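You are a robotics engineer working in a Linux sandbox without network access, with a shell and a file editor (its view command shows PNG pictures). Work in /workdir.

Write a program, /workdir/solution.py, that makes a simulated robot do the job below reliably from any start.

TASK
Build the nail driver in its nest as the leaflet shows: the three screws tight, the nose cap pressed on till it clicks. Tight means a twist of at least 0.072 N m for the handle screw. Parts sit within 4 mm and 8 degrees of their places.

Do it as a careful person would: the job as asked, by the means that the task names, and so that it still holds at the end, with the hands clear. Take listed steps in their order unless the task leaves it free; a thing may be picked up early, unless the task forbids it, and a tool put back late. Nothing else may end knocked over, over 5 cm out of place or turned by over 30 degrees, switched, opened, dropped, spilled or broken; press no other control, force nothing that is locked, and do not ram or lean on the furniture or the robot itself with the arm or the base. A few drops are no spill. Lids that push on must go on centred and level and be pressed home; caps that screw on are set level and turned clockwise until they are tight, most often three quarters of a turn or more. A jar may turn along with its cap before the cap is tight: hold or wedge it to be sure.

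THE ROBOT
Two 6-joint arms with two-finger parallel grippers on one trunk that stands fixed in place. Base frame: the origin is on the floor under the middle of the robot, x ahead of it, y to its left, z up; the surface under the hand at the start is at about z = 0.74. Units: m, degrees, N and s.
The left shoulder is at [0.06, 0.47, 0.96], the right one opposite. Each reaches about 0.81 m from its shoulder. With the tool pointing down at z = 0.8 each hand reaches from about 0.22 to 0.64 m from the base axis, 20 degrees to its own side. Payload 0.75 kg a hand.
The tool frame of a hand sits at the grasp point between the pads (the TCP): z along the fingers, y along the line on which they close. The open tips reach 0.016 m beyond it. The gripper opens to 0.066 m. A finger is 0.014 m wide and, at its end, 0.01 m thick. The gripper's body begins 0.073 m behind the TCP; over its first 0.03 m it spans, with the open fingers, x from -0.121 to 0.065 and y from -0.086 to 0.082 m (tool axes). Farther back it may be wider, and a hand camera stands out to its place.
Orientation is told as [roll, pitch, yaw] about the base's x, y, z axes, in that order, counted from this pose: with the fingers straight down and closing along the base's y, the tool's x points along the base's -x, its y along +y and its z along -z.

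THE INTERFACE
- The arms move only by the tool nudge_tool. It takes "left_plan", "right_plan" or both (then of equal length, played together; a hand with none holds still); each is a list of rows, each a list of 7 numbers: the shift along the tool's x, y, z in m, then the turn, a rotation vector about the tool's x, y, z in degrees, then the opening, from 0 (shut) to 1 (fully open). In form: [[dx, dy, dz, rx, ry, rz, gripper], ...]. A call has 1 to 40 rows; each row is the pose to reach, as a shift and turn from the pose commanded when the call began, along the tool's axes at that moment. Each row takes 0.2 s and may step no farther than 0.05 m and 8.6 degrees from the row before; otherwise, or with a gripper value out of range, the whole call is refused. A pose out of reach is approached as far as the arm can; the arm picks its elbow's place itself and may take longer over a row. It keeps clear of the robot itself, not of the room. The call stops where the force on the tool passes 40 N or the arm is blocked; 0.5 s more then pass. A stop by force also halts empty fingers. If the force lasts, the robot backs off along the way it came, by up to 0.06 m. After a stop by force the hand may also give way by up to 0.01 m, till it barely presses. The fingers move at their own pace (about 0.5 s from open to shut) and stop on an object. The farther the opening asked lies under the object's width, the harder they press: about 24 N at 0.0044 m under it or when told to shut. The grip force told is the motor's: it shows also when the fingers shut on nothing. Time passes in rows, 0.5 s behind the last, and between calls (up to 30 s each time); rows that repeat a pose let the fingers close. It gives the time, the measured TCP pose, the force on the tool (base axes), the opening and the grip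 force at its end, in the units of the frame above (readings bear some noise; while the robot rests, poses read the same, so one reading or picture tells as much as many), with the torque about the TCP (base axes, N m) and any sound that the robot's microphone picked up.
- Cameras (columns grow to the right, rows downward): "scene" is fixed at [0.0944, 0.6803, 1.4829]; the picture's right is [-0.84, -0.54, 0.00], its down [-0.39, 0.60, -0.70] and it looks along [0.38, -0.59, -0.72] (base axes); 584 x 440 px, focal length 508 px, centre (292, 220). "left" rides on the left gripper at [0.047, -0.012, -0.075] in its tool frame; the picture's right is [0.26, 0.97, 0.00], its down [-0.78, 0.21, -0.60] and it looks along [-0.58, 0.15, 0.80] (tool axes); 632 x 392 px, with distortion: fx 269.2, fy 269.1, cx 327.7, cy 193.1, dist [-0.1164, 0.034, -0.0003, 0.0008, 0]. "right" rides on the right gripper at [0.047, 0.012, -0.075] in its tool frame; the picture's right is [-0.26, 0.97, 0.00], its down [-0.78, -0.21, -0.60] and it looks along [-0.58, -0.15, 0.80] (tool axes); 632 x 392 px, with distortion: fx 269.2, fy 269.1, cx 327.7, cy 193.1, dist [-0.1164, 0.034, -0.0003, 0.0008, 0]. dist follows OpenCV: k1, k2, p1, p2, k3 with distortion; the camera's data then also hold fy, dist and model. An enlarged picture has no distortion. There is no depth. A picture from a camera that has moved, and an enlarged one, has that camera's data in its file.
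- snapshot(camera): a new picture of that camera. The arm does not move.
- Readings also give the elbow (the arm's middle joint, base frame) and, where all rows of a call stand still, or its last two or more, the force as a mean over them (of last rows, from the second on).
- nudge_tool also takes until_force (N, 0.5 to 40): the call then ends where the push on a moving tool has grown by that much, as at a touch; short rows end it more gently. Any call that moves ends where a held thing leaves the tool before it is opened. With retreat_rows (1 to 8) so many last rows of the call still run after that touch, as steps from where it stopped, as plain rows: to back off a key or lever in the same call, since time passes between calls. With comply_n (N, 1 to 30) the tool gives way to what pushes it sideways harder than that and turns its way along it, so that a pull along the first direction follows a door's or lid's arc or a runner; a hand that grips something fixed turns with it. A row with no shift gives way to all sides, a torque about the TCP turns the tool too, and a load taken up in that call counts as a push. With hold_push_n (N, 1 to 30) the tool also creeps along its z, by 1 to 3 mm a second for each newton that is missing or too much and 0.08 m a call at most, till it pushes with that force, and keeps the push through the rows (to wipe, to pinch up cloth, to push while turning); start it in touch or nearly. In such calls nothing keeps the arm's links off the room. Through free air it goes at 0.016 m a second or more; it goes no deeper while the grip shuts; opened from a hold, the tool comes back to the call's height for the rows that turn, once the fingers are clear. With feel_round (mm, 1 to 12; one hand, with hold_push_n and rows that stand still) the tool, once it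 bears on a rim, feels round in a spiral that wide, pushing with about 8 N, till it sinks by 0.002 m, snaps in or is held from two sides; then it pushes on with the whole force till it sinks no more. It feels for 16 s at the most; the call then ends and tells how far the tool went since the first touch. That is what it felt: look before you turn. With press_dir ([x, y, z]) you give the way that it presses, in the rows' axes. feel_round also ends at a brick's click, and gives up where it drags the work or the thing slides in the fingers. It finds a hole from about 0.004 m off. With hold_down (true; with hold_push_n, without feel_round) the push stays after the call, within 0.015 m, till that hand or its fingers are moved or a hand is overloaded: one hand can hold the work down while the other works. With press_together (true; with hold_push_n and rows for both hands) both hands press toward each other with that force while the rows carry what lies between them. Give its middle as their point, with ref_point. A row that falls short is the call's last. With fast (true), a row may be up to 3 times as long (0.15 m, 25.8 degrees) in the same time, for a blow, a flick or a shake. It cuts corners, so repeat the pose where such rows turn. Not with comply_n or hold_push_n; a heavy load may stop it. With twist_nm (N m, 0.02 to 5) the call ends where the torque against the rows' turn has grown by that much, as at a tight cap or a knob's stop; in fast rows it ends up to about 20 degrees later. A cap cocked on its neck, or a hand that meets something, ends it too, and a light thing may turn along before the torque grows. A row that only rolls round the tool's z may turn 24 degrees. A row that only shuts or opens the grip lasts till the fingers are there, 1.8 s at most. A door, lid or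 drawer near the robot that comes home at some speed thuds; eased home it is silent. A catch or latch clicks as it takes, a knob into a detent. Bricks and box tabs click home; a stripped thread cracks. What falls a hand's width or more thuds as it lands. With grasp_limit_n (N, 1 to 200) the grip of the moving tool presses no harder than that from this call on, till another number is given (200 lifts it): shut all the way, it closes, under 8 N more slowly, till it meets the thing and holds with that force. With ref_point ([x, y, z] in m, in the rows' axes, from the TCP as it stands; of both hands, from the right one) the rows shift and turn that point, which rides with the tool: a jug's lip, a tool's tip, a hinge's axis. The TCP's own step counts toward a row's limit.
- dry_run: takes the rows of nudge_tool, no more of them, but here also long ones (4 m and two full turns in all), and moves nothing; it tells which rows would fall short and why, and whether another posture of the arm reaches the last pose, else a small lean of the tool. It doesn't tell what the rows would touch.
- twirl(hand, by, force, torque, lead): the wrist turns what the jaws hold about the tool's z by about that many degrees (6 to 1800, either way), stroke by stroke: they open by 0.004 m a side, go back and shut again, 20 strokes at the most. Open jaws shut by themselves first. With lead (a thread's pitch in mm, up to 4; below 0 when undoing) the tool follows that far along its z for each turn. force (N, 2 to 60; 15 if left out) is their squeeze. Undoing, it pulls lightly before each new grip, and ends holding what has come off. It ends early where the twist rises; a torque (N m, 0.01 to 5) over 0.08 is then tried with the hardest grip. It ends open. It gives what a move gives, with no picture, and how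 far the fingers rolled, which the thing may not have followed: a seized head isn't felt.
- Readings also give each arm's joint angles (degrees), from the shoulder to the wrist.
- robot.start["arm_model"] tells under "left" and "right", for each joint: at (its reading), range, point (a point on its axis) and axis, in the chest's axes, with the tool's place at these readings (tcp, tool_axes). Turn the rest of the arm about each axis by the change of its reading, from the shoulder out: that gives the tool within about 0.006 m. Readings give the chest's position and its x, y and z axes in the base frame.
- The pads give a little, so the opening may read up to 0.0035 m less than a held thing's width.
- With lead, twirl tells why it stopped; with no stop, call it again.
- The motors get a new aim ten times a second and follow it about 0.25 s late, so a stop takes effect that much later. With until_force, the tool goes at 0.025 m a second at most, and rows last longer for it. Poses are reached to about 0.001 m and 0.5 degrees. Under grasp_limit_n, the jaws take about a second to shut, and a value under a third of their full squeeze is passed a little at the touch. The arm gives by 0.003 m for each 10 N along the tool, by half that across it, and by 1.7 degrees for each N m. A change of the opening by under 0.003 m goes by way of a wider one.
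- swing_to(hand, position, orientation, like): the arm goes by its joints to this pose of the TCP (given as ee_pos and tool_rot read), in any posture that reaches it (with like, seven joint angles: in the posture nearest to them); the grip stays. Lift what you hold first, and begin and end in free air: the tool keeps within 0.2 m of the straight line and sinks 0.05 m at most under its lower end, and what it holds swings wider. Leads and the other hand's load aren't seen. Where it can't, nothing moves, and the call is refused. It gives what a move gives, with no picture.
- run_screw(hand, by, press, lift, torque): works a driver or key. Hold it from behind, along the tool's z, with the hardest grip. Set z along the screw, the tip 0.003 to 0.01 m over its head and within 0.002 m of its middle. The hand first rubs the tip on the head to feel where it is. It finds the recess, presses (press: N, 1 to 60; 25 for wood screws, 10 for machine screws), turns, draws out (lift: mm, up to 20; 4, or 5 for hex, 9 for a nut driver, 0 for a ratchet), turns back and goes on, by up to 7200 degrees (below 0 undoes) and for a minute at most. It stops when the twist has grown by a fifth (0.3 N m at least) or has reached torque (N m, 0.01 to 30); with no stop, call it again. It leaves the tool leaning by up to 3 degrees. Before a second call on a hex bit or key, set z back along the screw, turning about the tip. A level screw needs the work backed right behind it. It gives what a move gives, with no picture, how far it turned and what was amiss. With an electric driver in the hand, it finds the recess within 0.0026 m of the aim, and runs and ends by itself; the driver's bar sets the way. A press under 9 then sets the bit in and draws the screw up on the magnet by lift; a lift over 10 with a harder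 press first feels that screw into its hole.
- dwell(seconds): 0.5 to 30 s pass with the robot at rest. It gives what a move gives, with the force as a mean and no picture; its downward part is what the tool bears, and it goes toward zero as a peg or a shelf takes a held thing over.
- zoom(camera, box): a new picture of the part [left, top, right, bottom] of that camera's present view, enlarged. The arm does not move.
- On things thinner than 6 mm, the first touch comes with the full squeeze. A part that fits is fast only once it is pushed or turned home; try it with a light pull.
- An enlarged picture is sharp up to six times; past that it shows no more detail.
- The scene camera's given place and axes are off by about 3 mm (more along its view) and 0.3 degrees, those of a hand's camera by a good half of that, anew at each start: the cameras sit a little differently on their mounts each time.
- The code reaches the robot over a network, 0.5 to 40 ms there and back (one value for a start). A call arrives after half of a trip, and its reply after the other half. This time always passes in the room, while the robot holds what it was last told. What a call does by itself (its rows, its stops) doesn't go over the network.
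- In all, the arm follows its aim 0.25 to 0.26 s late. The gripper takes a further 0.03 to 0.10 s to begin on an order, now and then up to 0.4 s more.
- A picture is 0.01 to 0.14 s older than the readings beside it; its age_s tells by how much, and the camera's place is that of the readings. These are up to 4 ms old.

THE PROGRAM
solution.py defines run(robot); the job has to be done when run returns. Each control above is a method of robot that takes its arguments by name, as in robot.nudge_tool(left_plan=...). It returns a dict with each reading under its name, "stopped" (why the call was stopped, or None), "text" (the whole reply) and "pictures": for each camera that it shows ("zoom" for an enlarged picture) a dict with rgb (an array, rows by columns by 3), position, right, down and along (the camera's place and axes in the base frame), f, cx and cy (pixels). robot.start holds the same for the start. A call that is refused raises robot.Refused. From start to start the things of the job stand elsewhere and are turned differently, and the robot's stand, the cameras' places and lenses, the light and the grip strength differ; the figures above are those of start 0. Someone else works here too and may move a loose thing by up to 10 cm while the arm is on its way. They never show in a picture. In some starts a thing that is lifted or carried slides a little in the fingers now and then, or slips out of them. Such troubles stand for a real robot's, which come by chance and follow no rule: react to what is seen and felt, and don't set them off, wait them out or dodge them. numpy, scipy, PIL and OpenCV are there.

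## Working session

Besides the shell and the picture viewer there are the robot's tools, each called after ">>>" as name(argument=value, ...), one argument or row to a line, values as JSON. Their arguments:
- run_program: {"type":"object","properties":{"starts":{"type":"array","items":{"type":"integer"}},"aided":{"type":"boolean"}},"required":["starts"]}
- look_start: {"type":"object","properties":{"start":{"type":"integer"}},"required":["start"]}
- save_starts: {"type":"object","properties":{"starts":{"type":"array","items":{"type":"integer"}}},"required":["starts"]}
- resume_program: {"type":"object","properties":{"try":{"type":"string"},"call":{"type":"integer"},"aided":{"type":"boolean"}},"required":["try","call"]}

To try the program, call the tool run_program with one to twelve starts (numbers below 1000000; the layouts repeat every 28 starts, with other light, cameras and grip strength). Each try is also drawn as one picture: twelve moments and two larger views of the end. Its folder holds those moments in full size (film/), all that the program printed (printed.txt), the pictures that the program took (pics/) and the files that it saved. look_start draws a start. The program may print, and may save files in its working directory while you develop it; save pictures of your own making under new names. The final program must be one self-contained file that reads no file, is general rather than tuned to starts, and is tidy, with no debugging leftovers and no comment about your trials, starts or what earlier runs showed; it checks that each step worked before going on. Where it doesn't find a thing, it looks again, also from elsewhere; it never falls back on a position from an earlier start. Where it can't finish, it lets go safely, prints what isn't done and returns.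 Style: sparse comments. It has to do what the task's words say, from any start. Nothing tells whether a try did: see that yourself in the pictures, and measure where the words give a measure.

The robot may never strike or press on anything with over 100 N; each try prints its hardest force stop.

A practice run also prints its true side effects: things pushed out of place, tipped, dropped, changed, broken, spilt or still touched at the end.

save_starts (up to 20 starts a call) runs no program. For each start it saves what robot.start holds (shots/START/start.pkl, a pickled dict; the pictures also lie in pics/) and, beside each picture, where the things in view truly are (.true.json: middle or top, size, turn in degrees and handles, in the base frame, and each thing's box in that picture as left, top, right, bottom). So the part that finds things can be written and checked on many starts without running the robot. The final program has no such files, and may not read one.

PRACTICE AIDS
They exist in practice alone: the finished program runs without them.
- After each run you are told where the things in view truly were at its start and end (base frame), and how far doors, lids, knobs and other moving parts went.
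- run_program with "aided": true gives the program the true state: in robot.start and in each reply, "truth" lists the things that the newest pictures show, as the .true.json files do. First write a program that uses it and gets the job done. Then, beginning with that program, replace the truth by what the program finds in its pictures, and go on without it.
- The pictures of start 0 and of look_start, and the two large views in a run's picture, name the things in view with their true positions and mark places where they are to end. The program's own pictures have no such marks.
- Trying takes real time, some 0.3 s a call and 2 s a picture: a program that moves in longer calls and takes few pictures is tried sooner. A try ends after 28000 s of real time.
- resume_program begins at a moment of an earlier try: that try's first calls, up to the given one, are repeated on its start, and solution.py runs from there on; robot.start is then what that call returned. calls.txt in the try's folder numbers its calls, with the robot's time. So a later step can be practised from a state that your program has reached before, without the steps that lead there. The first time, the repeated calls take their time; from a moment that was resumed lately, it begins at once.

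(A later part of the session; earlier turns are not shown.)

```bash
cd /workdir && cat src/d_arm.py src/e_parts.py
```

```text
# ---------------------------------------------------------------- arms

UPPER, FORE, HAND, SPAN = np.array([0.06, 0, 0.3]), 0.3, 0.2, 66.0
STRETCH = 0.598
LOWEST = np.array([-170, -100, 5, -170, 12, -170]) * DEG
HIGHEST = np.array([170, 66, 172, 170, 122, 170]) * DEG
GIVE = np.array([0.2, 0.4, 0.22, 1.4, 0.6, 3.3])
NOTICED = np.array([0.05, 0.06, 0.1, 0.15, 0.12, 0.25]) * DEG
DOWN = np.diag([-1.0, 1, -1])


TIP = np.array([2.9, 0, 17.15])


def fingers(width):
    solids = []
    for s in (-1, 1):
        def cut(z, xs, ys):
            return [(x, s * (width / 2 + y), z) for x in xs for y in ys]
        solids += [Solid(cut(TIP[2], (-2.06, 7.93), (0.1, 1.94)) + cut(-20, (-15, 15.5), (3.6, 17.9)), DARK),
                   Solid(cut(-19, (-15, 15.5), (3, 17.9)) + cut(-38, (-22, 22), (4, 24))
                         + cut(-47, (-26, 29), (5, 24)) + cut(-73, (-26, 29), (5, 24)))]
    return Shape(solids)


PALM = Shape([block((-22, 22), (-86, 86), (-103, -72)), block((20, 66), (-24, 24), (-94, -69)),
              Solid([(x, y, z) for x, z in ((-106, -94), (-121, -118), (-80, -142), (-30, -135), (-30, -85))
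                     for y in (-26, 26)]),
              block((-34, 34), (-34, 34), (-235, -100))])
FINGER_POINTS = np.vstack([s.cloud(step * MM) for s, step in zip(fingers(0).solids, (2, 6, 2, 6))])
PALM_POINTS = PALM.cloud(12)
FOREARM_POINTS = Shape([block((-30, 30), (-30, 30), (-200, 30))]).cloud(15)


class Lost(Failed):
    """A part is not where it was thought to be, or has left the fingers."""


class Arm:
    """One arm. Its joints sag and stick, so each command leads the wanted angles by a learned amount."""

    def __init__(self, robot, name):
        self.robot, self.name = robot, name
        self.side = s = 1 if name == 'right' else -1
        self.shoulder = np.array([0.06, -s * 0.47, 0.96])
        axes = np.array([[-s * .2562, .9666, 0], [-.7756, -s * .2058, -.5966], [-.5767, -s * .1527, .8025]])
        self.mount = frame(rot(rotvec(axes.T)), (0.0471, s * 0.0126, -0.075))
        self.offsets = np.zeros(6)
        self.learned = np.zeros((3, 6))
        self.opening, self.load = SPAN, 0.0
        self.held = self.hold = self.held_width = None
        self.aligned = False
        self.aim = None
        self.read(robot.start)

    def read(self, reply):
        self.angles = np.delete(reply[self.name + '_joint angles'], 2) * DEG
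        self.width = reply[self.name + '_grip_width'] / MM
        return reply

    @property
    def joints(self):
        return self.angles + self.offsets

    @property
    def pose(self):
        return self.forward(self.joints)

    def links(self, q):
        waist = rot(Z * self.side * q[0])
        fore = waist @ rot(Y * (q[1] + q[2]))
        return waist @ rot(Y * q[1]), fore, fore @ rot(Z * self.side * q[3]) @ rot(Y * q[4]) @ rot(Z * self.side * q[5])

    def forward(self, q):
        upper, fore, tool = self.links(q)
        return frame(tool, self.shoulder + upper @ UPPER + FORE * fore[:, 2] + HAND * tool[:, 2])

    def stretch(self, T):
        return norm(T[..., :3, 3] - HAND * T[..., :3, 2] - self.shoulder, axis=-1)

    def inverse(self, T):
        """The joint angles for a pose, or for the nearest one within reach."""
        wrist = T[:3, 3] - HAND * T[:3, 2] - self.shoulder
        upper, bend = norm(UPPER), np.arctan2(UPPER[0], UPPER[2])
        elbow = np.arccos((min(norm(wrist), STRETCH + 0.003) ** 2 - upper ** 2 - FORE ** 2) / (2 * upper * FORE))
        lift = np.arccos(unit(wrist)[2]) - np.arctan2(FORE * np.sin(elbow), upper + FORE * np.cos(elbow)) - bend
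        waist = np.arctan2(wrist[1], wrist[0])
        M = (rot(Z * waist) @ rot(Y * (lift + elbow + bend))).T @ T[:3, :3]
        return np.array([self.side * waist, lift, elbow + bend, self.side * np.arctan2(M[1, 2], M[0, 2]),
                         np.arccos(np.clip(M[2, 2], -1, 1)), self.side * np.arctan2(M[2, 1], -M[2, 0])])

    def reaches(self, T, margin=0):
        if not 0.16 < self.stretch(T) < STRETCH:
            return False
        q = self.inverse(T) - self.offsets
        return bool(np.minimum(q - LOWEST, HIGHEST - q).min() > margin * DEG)

    def strain(self, T):
        """How awkward tool poses are; infinite out of reach."""
        stretch, lean = self.stretch(T), np.arccos(np.clip(-T[..., 2, 2], -1, 1)) / DEG
        cost = (lean / 30) ** 2 + (np.maximum(stretch - 0.55, 0) / 0.04) ** 2
        return np.where((stretch < STRETCH - 0.005) & (lean < 70), cost, np.inf)

    def lead(self, q, way, force=np.zeros(3)):
        """How far the command must lie beyond the joints to move them this way (0: to stay) against a force."""
        upper, fore, tool = self.links(q)
        axes = np.array([self.side * Z, upper[:, 1], upper[:, 1], self.side * fore[:, 2],
                         fore @ rot(Z * self.side * q[3]) @ Y, self.side * tool[:, 2]])
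        levers = HAND * tool[:, 2] + np.outer([1, 1, 1, 0, 0, 0], FORE * fore[:, 2])
        levers[:2] += upper @ UPPER
        torque = np.sum(axes * np.cross(levers, force + self.load * Z), axis=1)
        out = np.sin(q[1] + 0.2) - 0.7
        sag = np.r_[0, -1.42 - 1.1 * out, -0.25, 0.5 * axes[3:] @ np.cross(tool[:, 2], Z)]
        friction = np.array([0.16, 1.2 + 0.6 * out, 0.5, 0.17, 0.3, 0.3])
        return (sag + way * friction + GIVE * torque) * DEG + self.learned[np.int32(way), np.arange(6)]

    def settle(self):
        """Makes the commanded pose known, without moving."""
        self.aim = self.angles + self.lead(self.joints, np.zeros(6))
        T = self.forward(self.aim)
        self.read(self.robot.swing_to(
            hand=self.name, position=T[:3, 3].tolist(),
            orientation=Rotation.from_matrix(T[:3, :3] @ DOWN).as_euler('xyz', degrees=True).tolist()))

    def play(self, aims, **options):
        """Sends commanded joint angles, as rows short enough for the robot."""
        steps, last = [], self.aim
        for q in aims:
            d = untwist(inv(self.forward(last)) @ self.forward(q))
            n = int(max(norm(d[:3]) / 0.045, norm(d[3:]) / (7.8 * DEG))) + 1
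            steps += [last + (q - last) * (k + 1) / n for k in range(n)]
            last = q
        for first in range(0, len(steps), 40):
            back = inv(self.forward(self.aim))
            rows = [untwist(back @ self.forward(q)) for q in steps[first:first + 40]]
            plan = [[*d[:3], *d[3:] / DEG, self.opening / SPAN] for d in rows]
            reply = self.read(self.robot.nudge_tool(**{self.name + '_plan': plan}, **options))
            self.aim = steps[first:first + 40][-1]
            if reply['stopped'] or 'out of reach' in reply['text'] or 'would meet' in reply['text']:
                log('STOP', reply['stopped'], reply['text'][-400:])
                self.settle()
                break
        if self.held and self.width < self.held_width - 3:
            part, self.held, self.load = self.held, None, 0.0
            raise Lost(part)
        return reply

    def follow(self, path, force=None, free=True):
        """Moves along a list of joint angles, ends with a push if asked, and rests with the joints unstrained."""
        aims, way, anchor = [], np.zeros(6), self.joints
        for q in path:
            moved = abs(q - anchor) > NOTICED
            way = np.where(moved, np.sign(q - anchor), way)
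            if not aims:
                aims.append(anchor + self.lead(anchor, way))
            anchor = np.where(moved, q, anchor)
            aims.append(q + self.lead(q, way))
        if force is not None:
            aims += [q + self.lead(q, way, force * t) for t in (0.5, 1)]
        aims += aims[-1:] * 2 + [q + self.lead(q, np.zeros(6))]
        reply = self.play(np.array(aims) - self.offsets)
        if free and not reply['stopped']:
            miss = np.clip(q - self.joints, -0.5 * DEG, 0.5 * DEG) * abs(way)
            self.learned[np.int32(way), np.arange(6)] += 0.25 * miss
            self.learned[0] = self.learned[1:].mean(axis=0)
        return reply

    def straight(self, goal, step=0.012, start=None):
        start = self.pose if start is None else start
        move, spin = goal[:3, 3] - start[:3, 3], rotvec(goal[:3, :3] @ start[:3, :3].T)
        n = int(max(norm(move) / step, norm(spin) / (5 * DEG))) + 1
        return [self.inverse(frame(rot(spin * t) @ start[:3, :3], start[:3, 3] + move * t))
                for t in np.arange(1, n + 1) / n]

    def sweep(self, goal, start=None):
        """A path by the joints, with the hand's height changing evenly."""
        start = self.pose if start is None else start
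        a, b = self.inverse(start), self.inverse(goal)
        n = int(max(norm(goal[:3, 3] - start[:3, 3]) / 0.03, abs(b - a).max() / (6 * DEG))) + 1
        path = []
        for t in np.arange(1, n + 1) / n:
            T = self.forward(a + (b - a) * t)
            T[2, 3] = max(T[2, 3], start[2, 3] + (goal[2, 3] - start[2, 3]) * t)
            path.append(self.inverse(T))
        return path

    def miss(self, goal):
        return (goal[:3, 3] - self.pose[:3, 3]) / MM

    def go(self, goal, within=None, step=0.012):
        """Goes straight to a pose; with `within` (mm), corrects until it is that near."""
        self.follow(self.straight(goal, step))
        for _ in range(4 if within else 0):
            if norm(self.miss(goal)) < within:
                break
            self.follow(self.straight(goal))

    def grip(self, opening, **options):
        self.opening = float(np.clip(opening, 0, SPAN))
        return self.play([self.aim] * 3, **options)

    def take(self, part, hold):
        self.held, self.hold, self.held_width, self.load = part, hold, self.width, part.weight

    def let_go(self, gap):
        self.held, self.load = None, 0.0
        self.grip(self.held_width + 2 + gap)

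    def picture(self, box):
        return self.robot.zoom(camera=self.name, box=[int(v) for v in box])['pictures']['zoom']

# ---------------------------------------------------------------- the things
# The nest's frame: x from the handle's rear to its nose, z up from the plate, the grip toward -y.

HALF = 17
HOLES = [(9.3, -6), (132.1, -28), (25.3, -93.8)]
PEGS = [(9.3, 10), (117, -28)]
PINS = [(-5.4, 0), (30, 25.4), (120, 25.4), (155.4, 14.5), (155.4, -14.5), (85, -25.4), (3.6, -86), (46.4, -86)]
BOLTS = [(85, -105.5), (186.4, -105.5), (186.4, -51.5)]
POCKETS = [(41.1, 61.8), (66, 74.7), (79, 105.7), (109.8, 132.1), (136.3, 143)]
NEST = Shape([block((-17, 202.7), (-121.9, 36.1), (-1.2, -0.9), GREY), block((186.5, 199), (-15.5, 15.5), (0, 13))]
             + [lathe([(0, 4.8), (7, 4.8), (11.3, 2.9)], DARK, Z, (x, y, 0)) for x, y in PINS]
             + [lathe([(0, 7), (4, 7)], None, Z, (x, y, 0)) for x, y in BOLTS], surfaces=1)
BOARD = Shape([block((-120, 120), (-56, 56), (0, 8), ANY)]
              + [block((x - 5, x + 5), (14, 41), (8, 18)) for x in (-100, -24)]
              + [block((x - a, x + a), (y - b, y + b), (8, 11)) for x, y, a, b in (
                  (-83, -32, 22, 10), (-4, -32, 18, 10), (51, -32, 7, 11), (96, -32, 8, 7), (87, 27.5, 17, 11))], surfaces=1)
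SOCKETS = [(-48, 0), (-8, 0), (32, 0)]
STAND = Shape([block((-74.7, 74.7), (-24, 24), (0, 21), ANY)], [Rim(circle((*at, 21.5), 3), look=DARK) for at in SOCKETS])
RACK = Shape([block((-38, 38), (-34.5, 126.5), (-6, 60), ANY),
              lathe([(86, 12), (169, 15), (175, 14), (183, 10)], GOLD, Z, (0, 90, 0))])
LEAFLET = Shape([Solid([(x, y, z) for x, z in ((-1, 0), (154, 280), (200, 0)) for y in (-210, 210)])],
                [Rim([(45, 210, 85), (0, 210, 5), (0, -210, 5), (45, -210, 85)], (-.87, 0, .5), GREY, False)])


def shell(bevels):
    return [slab(xs, ys, (0, HALF), radii, bevels, RED) for xs, ys, radii in (
        ((0, 149.7), (-19.9, 19.9), (5.5, 4.5, 4.5, 5.5)), ((9, 41), (-104.7, 0), (7.3, 7.3, 0, 0)),
        ((109.7, 140.7), (-36.8, 0), (6.2, 6.2, 0, 0)))]


def pegged_half():
    sides = [[(18.2, 0), (18.2, 11.2), (32.9, 11.2), (32.9, 9.2), (41.1, 9.2)]]
    sides += [[(a, 9.2), (a, 16.8), (b, 16.8), (b, 9.2)] for a, b in POCKETS]
    lines = [np.array(line)[::-s] * (1, s) for line in sides for s in (1, -1)]
    slot = np.array([(41, 10.4), (37.9, 10.4), (37.9, 16.8), (29.1, 16.8), (29.1, 4.8), (12, 4.8)])
    lines.append(np.vstack([slot, slot[::-1] * (1, -1)]) + (0, -39.9))
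    lines.append([(12.2, -83.6), (37.9, -83.6), (37.9, -59.9), (12.2, -59.9), (12.2, -83.6)])
    rims = [Rim(level(line, HALF), look=DARK, closed=False) for line in lines]
    rims += [Rim(circle((*at, HALF), 2.7), look=DARK) for at in HOLES]
    pegs = [lathe([(HALF, 2.4), (HALF + 5, 2)], None, Z, (*at, 0)) for at in PEGS]
    return Shape(shell((3, 0)) + pegs, rims, [block(xs, (-16.8, 16.8), (0, 7)) for xs in POCKETS])


def rod(look, *steps):
    """A turned part from (start, end, radius) steps."""
    return Shape([lathe([(a, r - 0.7), (a + 0.7, r), (b - 0.7, r), (b, r - 0.7)], look) for a, b, r in steps])


Grasp = namedtuple('Grasp', 'pose width cost')


def pinches(at, across, width, depth, cost=0.0, leans=range(-45, 46, 5)):
    """Grasps round a point, with the fingers' lowest corner `depth` mm below it."""
    grasps = []
    for y, lean in itertools.product((across, -across), leans):
        R = rot(y * lean * DEG) @ np.c_[np.cross(Z, y), y, -Z]
        slope = -R[2, 0]
        along = np.clip(7 * slope, -3.5, 3.5)
        p = at - R @ (TIP + along * X) - Z * (depth - slope * (5 * np.sign(slope) - along))
        grasps.append(Grasp(frame(R, p * MM), width, cost))
    return grasps


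class Thing:
    """Something on the table; its pose is None while unknown."""

    def __init__(self, name, shape):
        self.name, self.shape, self.pose = name, shape, None
        self.relief = None, []

    @property
    def middle(self):
        return apply(self.pose, self.shape.middle)


class Part(Thing):
    """A loose part. It belongs at `home`, gets there by `route` (mm along the nest and up) and may fall `drop` mm.

    It looks alike when turned about `axis`, if it has one.
    """

    def __init__(self, name, shape, home, grasps, route, drop=1.0, axis=None, weight=0.0, cradle=None):
        super().__init__(name, shape)
        self.home, self.grasps, self.route, self.drop = shift(*home), grasps, route, drop
        self.axis, self.weight, self.cradle = axis, weight, cradle
        self.spins = np.array([np.eye(4)] if axis is None else [turn(axis, a) for a in range(0, 360, 5)])
        self.points = shape.cloud(6)
        self.fitted, self.cradled = False, cradle is not None
        self.look = next((s.look for s in shape.solids if s.look), DARK)
        self.rests = [(np.eye(4), range(0, 360, 12))]


def make_parts():
    def half(name, shape, z, route):
        grasps = pinches((58, 0, HALF), Y, 40, 10) + pinches((70, 0, HALF), Y, 40, 10, 0.1)
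        grasps += pinches((98, 0, HALF), Y, 40, 10, 0.8) + pinches((25, -66, HALF), X, 32, 10, 0.8)
        grasps += pinches((125, -8.5, HALF), Y, 57, 10, 3) + pinches((25, -98, HALF), X, 32, 10, 3)
        return Part(name, shape, (0, 0, z), grasps, route, weight=0.7)

    def round_part(name, shape, home, width, holds, route, drop, cradle, weight=0.0):
        grasps = sum((pinches((x, 0, 0), Y, width, depth, cost) for x, depth, cost in holds), [])
        return Part(name, shape, (*home, HALF), grasps, route, drop, X, weight, shift(*cradle))

    drilled = Shape(shell((0, 3)), [Rim(circle((*at, HALF), 3.1), look=DARK) for at in HOLES])
    buffer = Shape([lathe([(-7, 9.8), (-5.8, 11), (5.8, 11), (7, 9.8)], GREY)])
    button = Shape([slab((-12, -5.5), (-15.7, 15.7), (-7, 7), [0.8] * 4, (0.5, 0.5), BLACK),
                    slab((-8, 11.3), (-9.8, 9.8), (-7, 7), [0.8] * 4, (0.5, 0.5), BLACK)])
    screw = Shape([lathe([(-25, 2), (-24.5, 2.5), (0, 2.5)], ANY, Z), lathe([(0, 4.5), (2, 4.5), (4, 3.6)], ANY, Z)],
                  [Rim(circle((0, 0, 4), 2.9))])
    cross = np.vstack([apply(turn(Z, a), [(5.1, -1.2, 220), (5.1, 1.2, 220), (1.2, 1.2, 220)]) for a in (0, 90, 180, 270)])
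    pads = [Rim([(s * 20.5, s * y, z) for y, z in ((-13, 120.5), (13, 120.5), (13, 186), (-13, 186))], s * X, (.3, -.8, .2))
            for s in (1, -1)]
    driver = Shape([slab((-20.5, 20.5), (-20.5, 20.5), (110, 220), [5.3] * 4, (4, 5.4), GREEN),
                    block((-3.6, 3.6), (-30.5, -10), (97.3, 104.3), RED), lathe([(86, 12), (110, 15)], None, Z),
                    lathe([(0, 1), (5, 3), (86, 3)], None, Z)], [Rim(cross, look=LIGHT), *pads])
    screw_grasps = pinches((0, 0, 2), Y, 9, 6) + pinches((0, 0, 2), Y, 9, 2, 1, range(-60, 61, 5))
    parts = [
        half('pegged half', pegged_half(), 0, [(0, 14), (0, 6), (0, -1)]),
        round_part('tube', rod(GREY, (-67.5, 24, 8.5), (-55.7, -50.1, 12.9), (0, 67.5, 6.8)), (192.5, 0), 17,
               [(-18, 5, 0), (-12, 5, 0.1), (0, 5, 0.5), (14, 5, 1)], [(0, 13), (0, 6), (0, 0)], 2, (-37.5, 27.5, 22), 1.3),
        round_part('buffer', buffer, (25.5, 0), 22, [(0, 2, 0)], [(2, 14), (2, 8.5), (-1.2, 8.5), (-0.7, 2)], 6.5, (51, -32, 19)),
        round_part('ram', rod(GOLD, (-26.5, 17.4, 8.75), (0, 26.5, 3.8)), (97, 0), 17.5,
               [(-4, 4.5, 0), (-4, 2.5, 0.3), (-9, 3, 0.6), (1, 3, 0.6)], [(-5, 12), (-5, 0), (2, 0)], 6, (-78, -32, 17), 0.9),
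        round_part('ram spring', Spring(36.8, 8.8, 0.74, 7), (51.7, 0), 18,
               [(0, 4.5, 0), (0, 2.5, 0.3), (-4, 3, 0.5), (4, 3, 0.5)], [(0, 22), (0, 0)], 6, (-4, -32, 17)),
        round_part('button spring', Spring(16.3, 4.4, 0.5, 6), (21.3, -39.9), 9, [(0, 1, 0)], [(2.5, 8), (2.5, 1.5), (-1, 1.5)], 4, (96, -32, 12.5)),
        Part('button', button, (42.8, -39.9, HALF),
             pinches((5, 0, 7), Y, 20, 6) + pinches((3, 0, 7), Y, 20, 5, 0.2) + pinches((-9, 0, 7), Y, 32, 5, 0.6),
             [(4, 15), (4, 9), (0, 9), (0, 0)], 2),
        half('drilled half', drilled, HALF, [(0, 16), (0, 8), (0, -1)]),
        *[Part('screw', screw, (*at, 2 * HALF), screw_grasps, [(0, 28), (0, 12)], 10, Z) for at in HOLES],
        round_part('cap', rod(GREY, (-17, 17, 11)), (258, 0), 22, [(4, 5, 0)], [], 1, (87, 27.5, 19)),
        Part('driver', driver, (0, 0, 0), pinches((0, 0, 170), X, 42, 0), []),
    ]
    for part in parts:
        if part.name == 'screw':
            part.rests = [(np.eye(4), [0]), (turn(Y, 85.5), range(0, 360, 20))]
    return parts
```

```bash
cd /workdir && cat src/f_bench.py src/h_search.py src/i_plan.py src/j_hands.py tools/harness.py /tmp/x1.py tools/build.sh
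```

```text
# ---------------------------------------------------------------- the bench

MAP_CORNER, MAP_SIZE = np.array([0.0, -0.8]), np.array([1000, 1600])
WIDENINGS = 1, 3, 21
SIGHT = unit(np.array([-0.4, 0, 0.92]))
Shot = namedtuple('Shot', 'arm angles width picture')


def raised(T, mm, way=Z):
    return frame(p=way * mm * MM) @ T


def unsure(view, pose, move, tilt):
    """The covariance of a pose, as it seems from a camera whose own is known to so many mm and degrees."""
    return carried(inv(view.pose) @ pose, spread(move, tilt))


def loose(shape, pose, move, spin):
    """The covariance of the pose of a thing that may have slid by so many mm and turned by so many degrees."""
    return carried(frame(p=-apply(pose, shape.middle)) @ pose, spread([move, move, 0.2], [0.2, 0.2, spin]))


def turned(shape, pose, angles):
    middle = apply(pose, shape.middle)
    return [flat(*middle, a * DEG) @ frame(p=-middle) @ pose for a in angles]


def rested(shape, pose, seen):
    """The pose, slid and turned about the upright to where the shape was seen."""
    a, b = apply(pose, shape.middle), apply(seen, shape.middle)
    return flat(b[0], b[1], a[2], heading(seen @ inv(pose))) @ frame(p=-a) @ pose


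def relief(thing):
    """The thing's heights on a grid of 1 mm: the grid's window, and the heights in it at each widening."""
    if thing.relief[0] is not thing.pose:
        corners = (apply(thing.pose, thing.shape.corners)[:, :2] - MAP_CORNER) / MM
        low = np.clip(np.int32(corners.min(axis=0)) - 11, 0, MAP_SIZE - 1)
        high = np.clip(np.int32(corners.max(axis=0)) + 13, 1, MAP_SIZE)
        window = slice(low[0], high[0]), slice(low[1], high[1])
        xy = np.moveaxis(np.mgrid[window], 0, -1) * MM + MAP_CORNER
        heights = np.max([s.top(thing.pose, xy) for s in thing.shape.solids], axis=0)
        for hollow in thing.shape.hollows:
            floor = hollow.top(thing.pose, xy)
            heights = np.where(floor > 0, floor, heights)
        thing.relief = thing.pose, (window, [cv2.dilate(np.float32(heights), np.ones((n, n))) for n in WIDENINGS])
    return thing.relief[1]


class Terrain:
    """How high things stand over the table, as they are and widened for safety."""

    def __init__(self, things, floor):
        self.floor = floor
        self.exact, self.near, self.wide = maps = np.full((3, *MAP_SIZE), TABLE, np.float32)
        maps[:, :150, 570:1030] = 1.4
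        for (rows, columns), heights in (relief(t) for t in things if t.pose is not None):
            maps[:, rows, columns] = np.maximum(maps[:, rows, columns], heights)

    @staticmethod
    def at(heights, P):
        cells = np.clip(np.int32((P[..., :2] - MAP_CORNER) / MM + 0.5), 0, MAP_SIZE - 1)
        return heights[cells[..., 0], cells[..., 1]]

    def sunk(self, heights, T, points):
        """How many mm the points must rise to be clear."""
        P = apply(T, points)
        return (self.at(heights, P) - P[:, 2]).max() / MM

    def finger_lift(self, T, width, heights=None):
        points = FINGER_POINTS + np.sign(FINGER_POINTS[:, 1:2]) * Y * width / 2 * MM
        return self.sunk(self.near if heights is None else heights, T, points)

    def body_lift(self, arm, T):
        fore = frame(arm.links(arm.inverse(T))[1], T[:3, 3] - HAND * T[:3, 2])
        return max(self.sunk(self.wide, T, PALM_POINTS) + 3, self.sunk(self.wide, fore, FOREARM_POINTS) + 10)

    def flight_lift(self, arm, T):
        """How far the hand, with what it holds, must rise to move about freely."""
        lifts = [self.body_lift(arm, T) + 8, self.finger_lift(T, arm.opening if arm.held is None else arm.width, self.wide) + 12,
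                 (self.floor - apply(T, TIP * MM)[2]) / MM + 8]
        if arm.held:
            lifts += [self.sunk(self.wide, T @ arm.hold, arm.held.points) + 12,
                      (self.floor - apply(T @ arm.hold, arm.held.points)[:, 2].min()) / MM + 4]
        return max(lifts)


class Bench:
    """Both arms and all that is known of the table."""

    def __init__(self, robot):
        self.robot = robot
        self.arms = self.left, self.right = Arm(robot, 'left'), Arm(robot, 'right')
        self.nest, self.board, self.stand = Thing('nest', NEST), Thing('board', BOARD), Thing('screw stand', STAND)
        self.rack, self.leaflet = Thing('screwdriver block', RACK), Thing('leaflet', LEAFLET)
        self.parts = make_parts()
        self.things = [self.nest, self.board, self.stand, self.rack, self.leaflet, *self.parts]
        self.shots, self.sightings = [], []
        self.mounts = {arm: (arm.mount, spread([1.7, 1.7, 2.5], 0.17)) for arm in self.arms}
        self.active, self.floor, self.edge = None, 1.01, 0.0
        self.random = np.random.default_rng(0)

    def part(self, name):
        return next(t for t in self.things if t.name == name)

    def terrain(self, *without):
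        return Terrain([t for t in self.things if t not in without], self.floor)

    def on_table(self, xy):
        """Whether places lie on this station's part of the table."""
        if self.nest.pose is None:
            return xy[..., 0] > self.edge
        return (xy[..., 0] > self.edge + 0.006) & (abs(xy[..., 1] - self.nest.middle[1] + 0.035) < 0.47)

    def travel(self, arm, goal):
        """Goes up, over and down to a pose, no higher than the way asks."""
        if self.active not in (None, arm):
            self.park(self.active)
        self.active = arm
        terrain, start = self.terrain(), arm.pose
        ups = np.maximum([terrain.flight_lift(arm, T) for T in (start, goal)], 0)
        for _ in range(12):
            a, b = raised(start, ups[0]), raised(goal, ups[1])
            path = arm.sweep(b, a)
            lifts = [terrain.flight_lift(arm, arm.forward(q)) for q in path]
            if max(lifts) < 2:
                break
            worst = arm.forward(path[np.argmax(lifts)])[2, 3] + max(lifts) * MM
            ups = np.maximum(ups, (worst - np.array([start[2, 3], goal[2, 3]])) / MM + 2)
        else:
            raise Failed('no free way for the %s arm' % arm.name)
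        if ups[0] > 2:
            path = arm.straight(a, 0.025) + [arm.inverse(a)] + path
        if ups[1] > 2:
            path += path[-1:] * 2 + arm.straight(goal, 0.02, b)
        arm.follow(path)

    def park(self, arm):
        self.active = arm
        self.travel(arm, frame(DOWN, (0.3, -arm.side * 0.5, 1.1)))
        self.active = None

    def vantage(self, arm, point, distance, choice=400):
        """A free pose from which the hand's camera looks down at a point; less choice gives more variety."""
        terrain = self.terrain()
        for _ in range(12):
            leans = Rotation.from_rotvec(self.random.normal(size=(choice, 3)) * (0.35, 0.35, 0))
            turns = Rotation.from_rotvec(np.outer(self.random.uniform(-np.pi, np.pi, choice), Z))
            poses = np.tile(np.eye(4), (choice, 1, 1))
            poses[:, :3, :3] = R = (leans * turns).as_matrix() @ DOWN
            poses[:, :3, 3] = point - R @ (SIGHT * distance + arm.mount[:3, 3])
            cost = arm.strain(poses) + (1 + R[:, 2] @ SIGHT) * 20 - np.sum(R * arm.pose[:3, :3], axis=(1, 2)) / 4
            for k in np.argsort(cost)[:np.isfinite(cost).sum()]:
                if arm.reaches(poses[k], 12) and terrain.flight_lift(arm, poses[k]) < 0:
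                    return poses[k]
            distance *= 1.05
        return None

    def shot(self, arm, points=None, margin=20):
        """A picture from a hand, enlarged round the points (with a margin in mm) if any are given."""
        camera = arm.pose @ arm.mount
        box = np.array([130, 0, 530, 248])
        if points is not None:
            P = apply(inv(camera), points)
            depth = max(np.median(P[:, 2]), 0.06)
            uv = P[:, :2] / np.maximum(P[:, 2:], 0.02)
            r2 = np.minimum(np.sum(uv ** 2, axis=1, keepdims=True), 2)
            uv = np.clip(269 * uv * (1 - 0.116 * r2 + 0.034 * r2 ** 2) + (328, 193), 0, (632, 392))
            share = ((np.ptp(uv, axis=0) + 2 * margin * MM * 269 / depth) / (632, 392)).max()
            half = np.array([316, 196]) * np.clip(max(share, 0.05 / depth), 0.17, 0.9)
            middle = np.clip((uv.min(axis=0) + uv.max(axis=0)) / 2, half, (632, 392) - half)
            box = np.r_[middle - half, middle + half]
        return Shot(arm, arm.angles, arm.width, arm.picture(box))

    def view(self, arm, points, margin):
        return self.recall(self.shot(arm, points, margin))

    def recall(self, shot):
        """The view that a shot gives, with all that is known by now."""
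        arm = shot.arm
        hand = arm.forward(shot.angles + arm.offsets)
        blockers = [(fingers(shot.width), hand)] + [(t.shape, t.pose) for t in self.things if t.pose is not None]
        if arm.held:
            blockers.append((arm.held.shape, hand @ arm.hold))
        return View(shot.picture, hand @ arm.mount, blockers)

    def find_fingers(self, arm):
        """Corrects the camera's place on the hand by where it sees the fingers."""
        mount, cov = self.mounts[arm]
        view, shape = View(arm.picture((170, 70, 490, 268)), mount), fingers(arm.width)
        start = view.search(shape, [np.eye(4)], 40)[1]
        T, cov, share = view.fit(shape, np.eye(4), carried(inv(mount), cov), 8, start)
        arm.aligned = share > 0.6
        if arm.aligned:
            arm.mount = inv(T) @ mount
            self.mounts[arm] = arm.mount, carried(arm.mount, cov)

    def sight_nest(self, shot):
        """Looks for the nest in a shot, and calibrates on it if it shows well."""
        view, pose = self.recall(shot), self.nest.pose
        known = sum(s[0] is shot.arm for s in self.sightings)
        cov = unsure(view, pose, 10, 3)
        seen = view.track(NEST, turned(NEST, pose, range(-12, 13, 6) if known < 3 else [0]), cov, 50 if known < 3 else 20)[0]
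        seen, cov, share = view.fit(NEST, pose, cov, 4, seen)
        if share > 0.75:
            seen = inv(view.pose) @ seen
            weight = inv(np.linalg.cholesky(2 * cov + carried(seen, spread(0.6, 0.12))))
            self.sightings.append((shot.arm, shot.angles, seen, weight))
            self.calibrate()

    def calibrate(self):
        """Fits the joints' offsets and the nest's place to all sightings."""
        def place(x):
            return flat(*x[12:14], TABLE + PLATE, x[14])

        def misses(x):
            out = [x[:12] / np.tile([1.5, 1, 1, 3, 2, 4], 2) / DEG]
            for arm, angles, seen, weight in self.sightings:
                offsets = x[:6] if arm is self.left else x[6:12]
                miss = weight @ untwist(inv(arm.forward(angles + offsets) @ arm.mount @ seen) @ place(x))
                out.append(miss / (1 + miss @ miss / 30) ** 0.25)
            return np.concatenate(out)

        start = np.r_[self.left.offsets, self.right.offsets, self.nest.pose[:2, 3], heading(self.nest.pose)]
        x = least_squares(misses, start, x_scale=0.01, ftol=1e-3).x
        self.left.offsets, self.right.offsets, self.nest.pose = x[:6], x[6:12], place(x)

class Searcher(Bench):
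    """Looks round the table."""

    def shoot(self, arm, point, distance, choice=400, points=None, margin=20):
        """Goes to look at a point and takes a shot; None if the arm cannot get a view of it."""
        pose = self.vantage(arm, np.asarray(point), distance, choice)
        if pose is None:
            return None
        arm.opening = SPAN
        self.travel(arm, pose)
        return self.shot(arm, points, margin)

    def nearer(self, point):
        return min(self.arms, key=lambda a: norm(a.shoulder - point) - 0.04 * (a is self.active))

    def overview(self, jog=0.0):
        spots = [(x + jog, y + jog, TABLE) for k, y in enumerate(np.arange(0.36, -0.5, -0.16))
                 for x in (0.32, 0.48, 0.64)[::(-1) ** k]] + [(0.52, -0.45 + jog, 0.85), (0.45, -0.3 + jog, 0.85)]
        shots = [self.shoot(self.left if y > -0.03 else self.right, (x, y, z), 0.39) for x, y, z in spots]
        return [shot for shot in shots if shot]

    def first_look(self):
        """Calibrates the cameras and the arms, and finds everything."""
        for arm in self.arms:
            arm.settle()
            self.find_fingers(arm)
        self.park(self.right)
        driver = self.part('driver')
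        for jog in (0, 0.05, -0.05):
            self.shots += self.overview(jog)
            survey = Survey(self, self.shots)
            if self.nest.pose is None:
                self.edge = survey.table_edge()
                self.nest.pose = survey.find_nest()
            if self.nest.pose is None:
                continue
            for k in survey.best_views(NEST, self.nest.pose, 12):
                self.sight_nest(self.shots[k])
            survey = Survey(self, self.shots)
            self.leaflet.pose, driver.pose = survey.find_leaflet(), survey.find_driver()
            if self.leaflet.pose is not None and driver.pose is not None:
                break
        if self.nest.pose is None or driver.pose is None:
            raise Failed('the nest or the screwdriver was not found')
        if self.leaflet.pose is None:
            self.leaflet.pose = flat(self.nest.middle[0] + 0.25, self.nest.middle[1], TABLE, 0)
        self.rack.pose, self.floor = driver.pose, TABLE + 0.09
        for arm in (self.right, self.left):
            self.tune(arm)
        self.take_stock(self.shots)
        self.floor = TABLE + 0.04

    def tune(self, arm):
        """Finishes an arm's calibration with near views of the nest."""
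        for distance in np.linspace(0.28, 0.19, 6):
            shot = self.shoot(arm, self.nest.middle, distance, 12, apply(self.nest.pose, NEST.corners), 15)
            if shot:
                self.shots.append(shot)
                self.sight_nest(shot)
                self.find_fingers(arm) if not arm.aligned else None

    def take_stock(self, shots):
        """Finds all that is missing in these shots."""
        if self.rack.pose is None or self.part('driver').pose is None:
            self.rack.pose = self.part('driver').pose = Survey(self, shots).find_driver()
        if self.board.pose is None and any(p.cradled for p in self.parts):
            self.board.pose = Survey(self, shots).find_board()
        for part in self.parts:
            if part.pose is None and part.cradled:
                part.pose = None if self.board.pose is None else self.board.pose @ part.cradle
            elif part.pose is None and part.name not in ('screw', 'driver'):
                part.pose = Survey(self, shots).find_part(part)
        if self.stand.pose is None:
            self.stand.pose = Survey(self, shots).find_stand()
        missing = [p for p in self.parts if p.name == 'screw' and p.pose is None]
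        for poses in Survey(self, shots).candidates(missing[0], 7) if missing else ():
            middle = apply(poses[0], missing[0].shape.middle)
            if all(p.pose is None or norm(p.middle - middle) > 0.02 for p in self.parts if p.name == 'screw'):
                missing[0].pose = self.inspect(missing[0], middle)
                missing = [p for p in missing if p.pose is None]
                if not missing:
                    break

    def inspect(self, part, point):
        """Looks closely for a small part round a point."""
        arm = self.nearer(point)
        shots = [self.shoot(arm, point, 0.2, choice, point[None], 45) for choice in (200, 8, 8)]
        survey = Survey(self, [shot for shot in shots if shot])
        groups = [g for g in survey.candidates(part, 3) if norm(apply(g[0], part.shape.middle) - point) < 0.03] if survey.views else []
        pose = survey.best(part.shape, groups, 4, 0.62)
        log('inspect', point / MM, len(groups), survey.score if groups else 0)
        return pose

# ---------------------------------------------------------------- choosing grasps

Stance = namedtuple('Stance', 'cost tool spin gap lift')
Move = namedtuple('Move', 'cost arm grasp goal pick place')


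def way_out(T):
    """The steepest direction in which the fingers can leave what is between them."""
    return unit(Z - T[2, 1] * T[:3, 1])


def stance(arm, part, pose, grasp, terrain, gaps, drop=0.0):
    """The easiest way for an arm to have the part in this grasp at this pose, or up to `drop` mm over it."""
    tools = pose @ part.spins @ grasp.pose
    costs, best = arm.strain(tools), None
    for k in np.argsort(costs)[:np.isfinite(costs).sum()]:
        if best and best.cost < costs[k]:
            break
        T = tools[k]
        if not (arm.reaches(T, 4) and arm.reaches(raised(T, 45), 2)):
            continue
        for gap in gaps:
            lift = max(terrain.finger_lift(raised(T, h, way_out(T)), grasp.width + 2 * gap) for h in (0, 8, 20)) + 1
            cost = costs[k] + 0.3 * (gaps[0] - gap) + 0.25 * max(lift, 0)
            if lift <= drop and (not best or cost < best.cost) and terrain.body_lift(arm, raised(T, max(lift, 0))) < 0:
                best = Stance(cost, T, part.spins[k], gap, max(lift, 0))
    return best


def estimates(arm, part, pose):
    """For each grasp, the least strain of holding the part at this pose."""
    grasps = np.array([g.pose for g in part.grasps])
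    return arm.strain((pose @ part.spins)[:, None] @ grasps).min(axis=0)


def plan(arms, part, pose, goal, terrain, drop, limit=np.inf):
    """The easiest move of a part from a pose to a goal, or None."""
    options, best = [], None
    for arm in arms:
        least = estimates(arm, part, pose) + estimates(arm, part, goal)
        options += [(cost + g.cost, arm, g) for cost, g in zip(least, part.grasps)]
    for least, arm, grasp in sorted(options, key=lambda o: o[0]):
        if least >= (best.cost if best else limit):
            break
        pick = stance(arm, part, pose, grasp, terrain, (min(6, (SPAN - grasp.width) / 2), 3))
        place = pick and stance(arm, part, goal, grasp, terrain, (2,), drop)
        if place and grasp.cost + pick.cost + place.cost < (best.cost if best else limit):
            best = Move(grasp.cost + pick.cost + place.cost, arm, grasp, goal, pick, place)
    return best

# ---------------------------------------------------------------- moving parts

class Handler(Searcher):
    """Picks parts up and sets them in place, by sight."""

    def drift(self, view, anchors):
        """The correction of the hand's pose that the things in view ask for."""
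        camera, cov, reach = view.pose, spread(1.5, 0.4), 5
        for thing in anchors:
            T = inv(camera) @ thing.pose
            prior = carried(T, cov) + loose(thing.shape, thing.pose, 0.2, 0.1)
            seen, seen_cov, share = view.track(thing.shape, [view.pose @ T], prior, reach)
            show(view, thing, seen, share)
            if share > 0.5:
                T = inv(view.pose) @ seen
                camera, cov, reach = thing.pose @ inv(T), carried(inv(T), seen_cov), 1.5
        return camera @ inv(view.pose)

    def see_held(self, arm, view):
        """Updates how the part lies in the fingers."""
        part, hand = arm.held, arm.pose
        poses = [hand @ turn(Y, a) @ arm.hold for a in (0, -6, 6)]
        cov = carried(arm.hold, spread([2, 0.3, 2], [0.7, 4, 0.7]))
        seen, _, share = view.track(part.shape, poses, cov, 3)
        show(view, part, seen, share)
        if share > 0.45:
            log('held', part.name, '%.2f' % share, untwist(inv(hand) @ seen @ inv(arm.hold)) / U6)
            arm.hold = inv(hand) @ seen
        return share > 0.45

    def sight(self, arm, part):
        """Takes a close look at a part that is about to be picked; False if it is not there."""
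        view = self.view(arm, apply(part.pose, part.shape.corners), 25)
        if part.cradled:
            drift = self.drift(view, [self.board])
            poses, reach = [inv(drift) @ part.pose], 3
            cov = spread([1.5, 0.7, 0.5], [0.1, 0.5, 0.7])
        else:
            poses, reach = turned(part.shape, part.pose, (0, -5, 5)), 8
            cov = loose(part.shape, part.pose, 4, 4) + unsure(view, part.pose, 0.7, 0.2)
        seen, _, share = view.track(part.shape, poses, cov, reach)
        show(view, part, seen, share)
        log('sight', part.name, '%.2f' % share, untwist(inv(part.pose) @ seen) / U6)
        return seen if share > 0.4 else None

    def pick(self, part, move):
        arm, grasp, stance = move.arm, move.grasp, move.pick
        arm.opening = grasp.width + 2 * stance.gap
        terrain, way = self.terrain(), way_out(stance.tool)
        height = next((h for h in range(35, 200, 5) if terrain.flight_lift(arm, raised(stance.tool, h, way)) < 0), 200)
        self.travel(arm, raised(stance.tool, height, way))
        seen = self.sight(arm, part)
        if seen is None:
            raise Lost(part)
        pose = rested(part.shape, part.pose, seen)
        tool = pose @ stance.spin @ grasp.pose
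        arm.go(raised(tool, 16, way), 1.2)
        arm.go(tool, 1.2, 0.005)
        log('pick miss', arm.miss(tool))
        arm.grip(0)
        log('width', arm.width)
        if not grasp.width - 5 < arm.width < grasp.width + 2:
            arm.grip(grasp.width + 2 * stance.gap)
            arm.go(raised(tool, height, way))
            raise Lost(part)
        hold = inv(arm.pose) @ pose @ stance.spin
        hold = shift(y=-(hold @ grasp.pose)[1, 3] / MM) @ hold
        arm.take(part, hold)
        part.pose, part.cradled = None, False
        arm.go(raised(arm.pose, 25))

    def servo(self, arm, target, anchors, within=0.8):
        """Brings the held part to a pose by sight; gives the correction of the hand's pose there."""
        for _ in range(5):
            near = apply(arm.pose @ arm.hold, arm.held.shape.corners)
            view = self.view(arm, np.vstack([near, apply(target, arm.held.shape.corners)]), 35)
            self.see_held(arm, view)
            drift = self.drift(view, anchors)
            tool = inv(drift) @ target @ inv(arm.hold)
            log('servo', arm.miss(tool), 'drift', (apply(drift, target[:3, 3]) - target[:3, 3]) / MM)
            if norm(arm.miss(tool)) < 3 * within:
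                break
            arm.go(tool, within)
        return drift

    def release(self, arm, pose):
        part, way = arm.held, way_out(arm.pose)
        arm.let_go(4)
        part.pose = pose
        arm.go(raised(arm.pose, 35, way), step=0.007)

    def insert(self, part, move, anchors):
        arm, goal = move.arm, move.goal @ move.place.spin
        along = self.nest.pose[:3, 0]
        route = [raised(raised(goal, x, along), max(z, move.place.lift)) for x, z in part.route]
        over = raised(route[0], 6)
        self.travel(arm, over @ inv(arm.hold))
        back = inv(self.servo(arm, over, anchors))
        for k, target in enumerate(route):
            tool = back @ target @ inv(arm.hold)
            arm.go(tool, 0.7 if k == 0 else None, 0.004)
            log('route', k, arm.miss(tool) @ self.nest.pose[:3, :3])
        self.release(arm, move.goal)

    def check(self, arm, part, anchors):
        """Where a part that was just set down lies."""
        view = self.view(arm, apply(part.pose, part.shape.corners), 35)
        drift = self.drift(view, anchors)
        pose = inv(drift) @ part.pose
        cov = carried(frame(p=-part.shape.middle), spread(2, 3))
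        seen, _, share = view.track(part.shape, [pose], cov, 5)
        show(view, part, seen, share)
        log('check', part.name, '%.2f' % share, untwist(inv(pose) @ seen) / U6)
        return drift @ seen

# ---- development harness
import pickle, os, time, traceback
np.set_printoptions(precision=2,suppress=True,linewidth=200)
U6=np.r_[[MM]*3,[DEG]*3]
class Counted:
    def __init__(s,r): s.r,s.n,s.start,s.truth,s.t=r,0,r.start,[],0;s.Refused=r.Refused
    def __getattr__(s,name):
        f=getattr(s.r,name)
        def g(**k):
            out=f(**k);s.n+=1;s.t=out.get('time',s.t);s.last=out
            if out.get('truth') and out.get('pictures'): s.truth=out['truth']
            return out
        return g
DEV=dict(robot=None,view=None,im=None,k=0,t0=time.time(),out=None)
def log(*a):
    if DEV['out'] is None: DEV['out']=open('log.txt','w')
    print('%d %.0fs'%(DEV['robot'].n if DEV['robot'] else 0,time.time()-DEV['t0']),*a,file=DEV['out'],flush=True)
def show(view,thing,pose,share):
    if DEV['view'] is not view:
        DEV['view']=view;DEV['k']=0;DEV['name']='v%04d'%DEV['robot'].n
        DEV['im']=np.clip(view.rgb*float(min(2.2,110/np.median(view.rgb[...,0]))),0,255).astype(np.uint8)
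        DEV['rec']=dict(rgb=cv2.imencode('.png',view.rgb)[1],f=view.f,centre=view.centre,pose=view.pose,fits=[],
            blockers=[(next((t.name for t in DEV['B'].things if t.shape is s),float(abs(s.solids[0].corners[:,1]).min()*2000-.2)),view.pose@inv(b)) for s,b,_,_ in view.blockers])
    im=DEV['im'];col=[(0,255,0),(0,255,255),(255,255,0),(255,0,255)][DEV['k']%4];DEV['k']+=1
    for p in view.edges(thing.shape,inv(view.pose)@pose,4)[1]: im[int(round(p[1])),int(round(p[0]))]=col
    cv2.putText(im,'%s %.2f'%(thing.name,share),(3,14+14*DEV['k']),0,.45,col,1)
    cv2.imwrite(DEV['name']+'.png',im[...,::-1]);DEV['rec']['fits'].append((thing.name,pose,share));pickle.dump(DEV['rec'],open(DEV['name']+'.pkl','wb'))
def checkpoint(B,name):
    st=dict(things=[{k:v for k,v in t.__dict__.items() if k in('pose','fitted','cradled','state')} for t in B.things],
      arms=[{k:(B.things.index(v) if k=='held' and v else v) for k,v in a.__dict__.items() if k!='robot'} for a in B.arms],
      B={k:v for k,v in B.__dict__.items() if k in('floor','edge','random','memo')},active=B.active and B.active.name,n=B.robot.n)
    pickle.dump(st,open('state_%s.pkl'%name,'wb'));log('CHECKPOINT',name)
def restore(B,f):
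    st=pickle.load(open(f,'rb'))
    for t,d in zip(B.things,st['things']): t.__dict__.update(d)
    for a,d in zip(B.arms,st['arms']):
        a.__dict__.update(d)
        if d['held'] is not None: a.held=B.things[d['held']]
    B.__dict__.update(st['B']);B.active=st['active'] and getattr(B,st['active']);B.robot.n=st['n']
def begin(robot,cls):
    DEV['robot']=robot=Counted(robot);DEV['t0']=time.time();DEV['B']=B=cls(robot);return B
def run(robot):
    B=begin(robot,Handler)
    try:
        B.first_look()
        for t in B.things: log(t.name,None if t.pose is None else (t.middle/MM,round(heading(t.pose)/DEG)))
        log(B.left.offsets/DEG,B.right.offsets/DEG,[sum(q[0] is a for q in B.sightings) for a in B.arms])
        checkpoint(B,'looked')
        half=B.parts[0]
        for part in B.parts[:8]:
            move=plan(B.arms,part,part.pose,B.nest.pose@part.home,B.terrain(part),part.drop)
            log('PLAN',part.name,move and (move.arm.name,round(move.cost,2),move.pick.gap,round(move.place.lift,1)))
            anchors=[B.nest]+[half]*(part is not half)
            B.pick(part,move);B.insert(part,move,anchors)
            seen=B.check(move.arm,part,anchors)
            if part is half: half.pose=rested(half.shape,half.pose,seen)
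            checkpoint(B,part.name.replace(' ','_'))
    except Exception:
        log(traceback.format_exc())
#!/bin/sh
cd /workdir; cat src/[a-y]_*.py "$@" > solution.py; python3 -m py_compile solution.py
```

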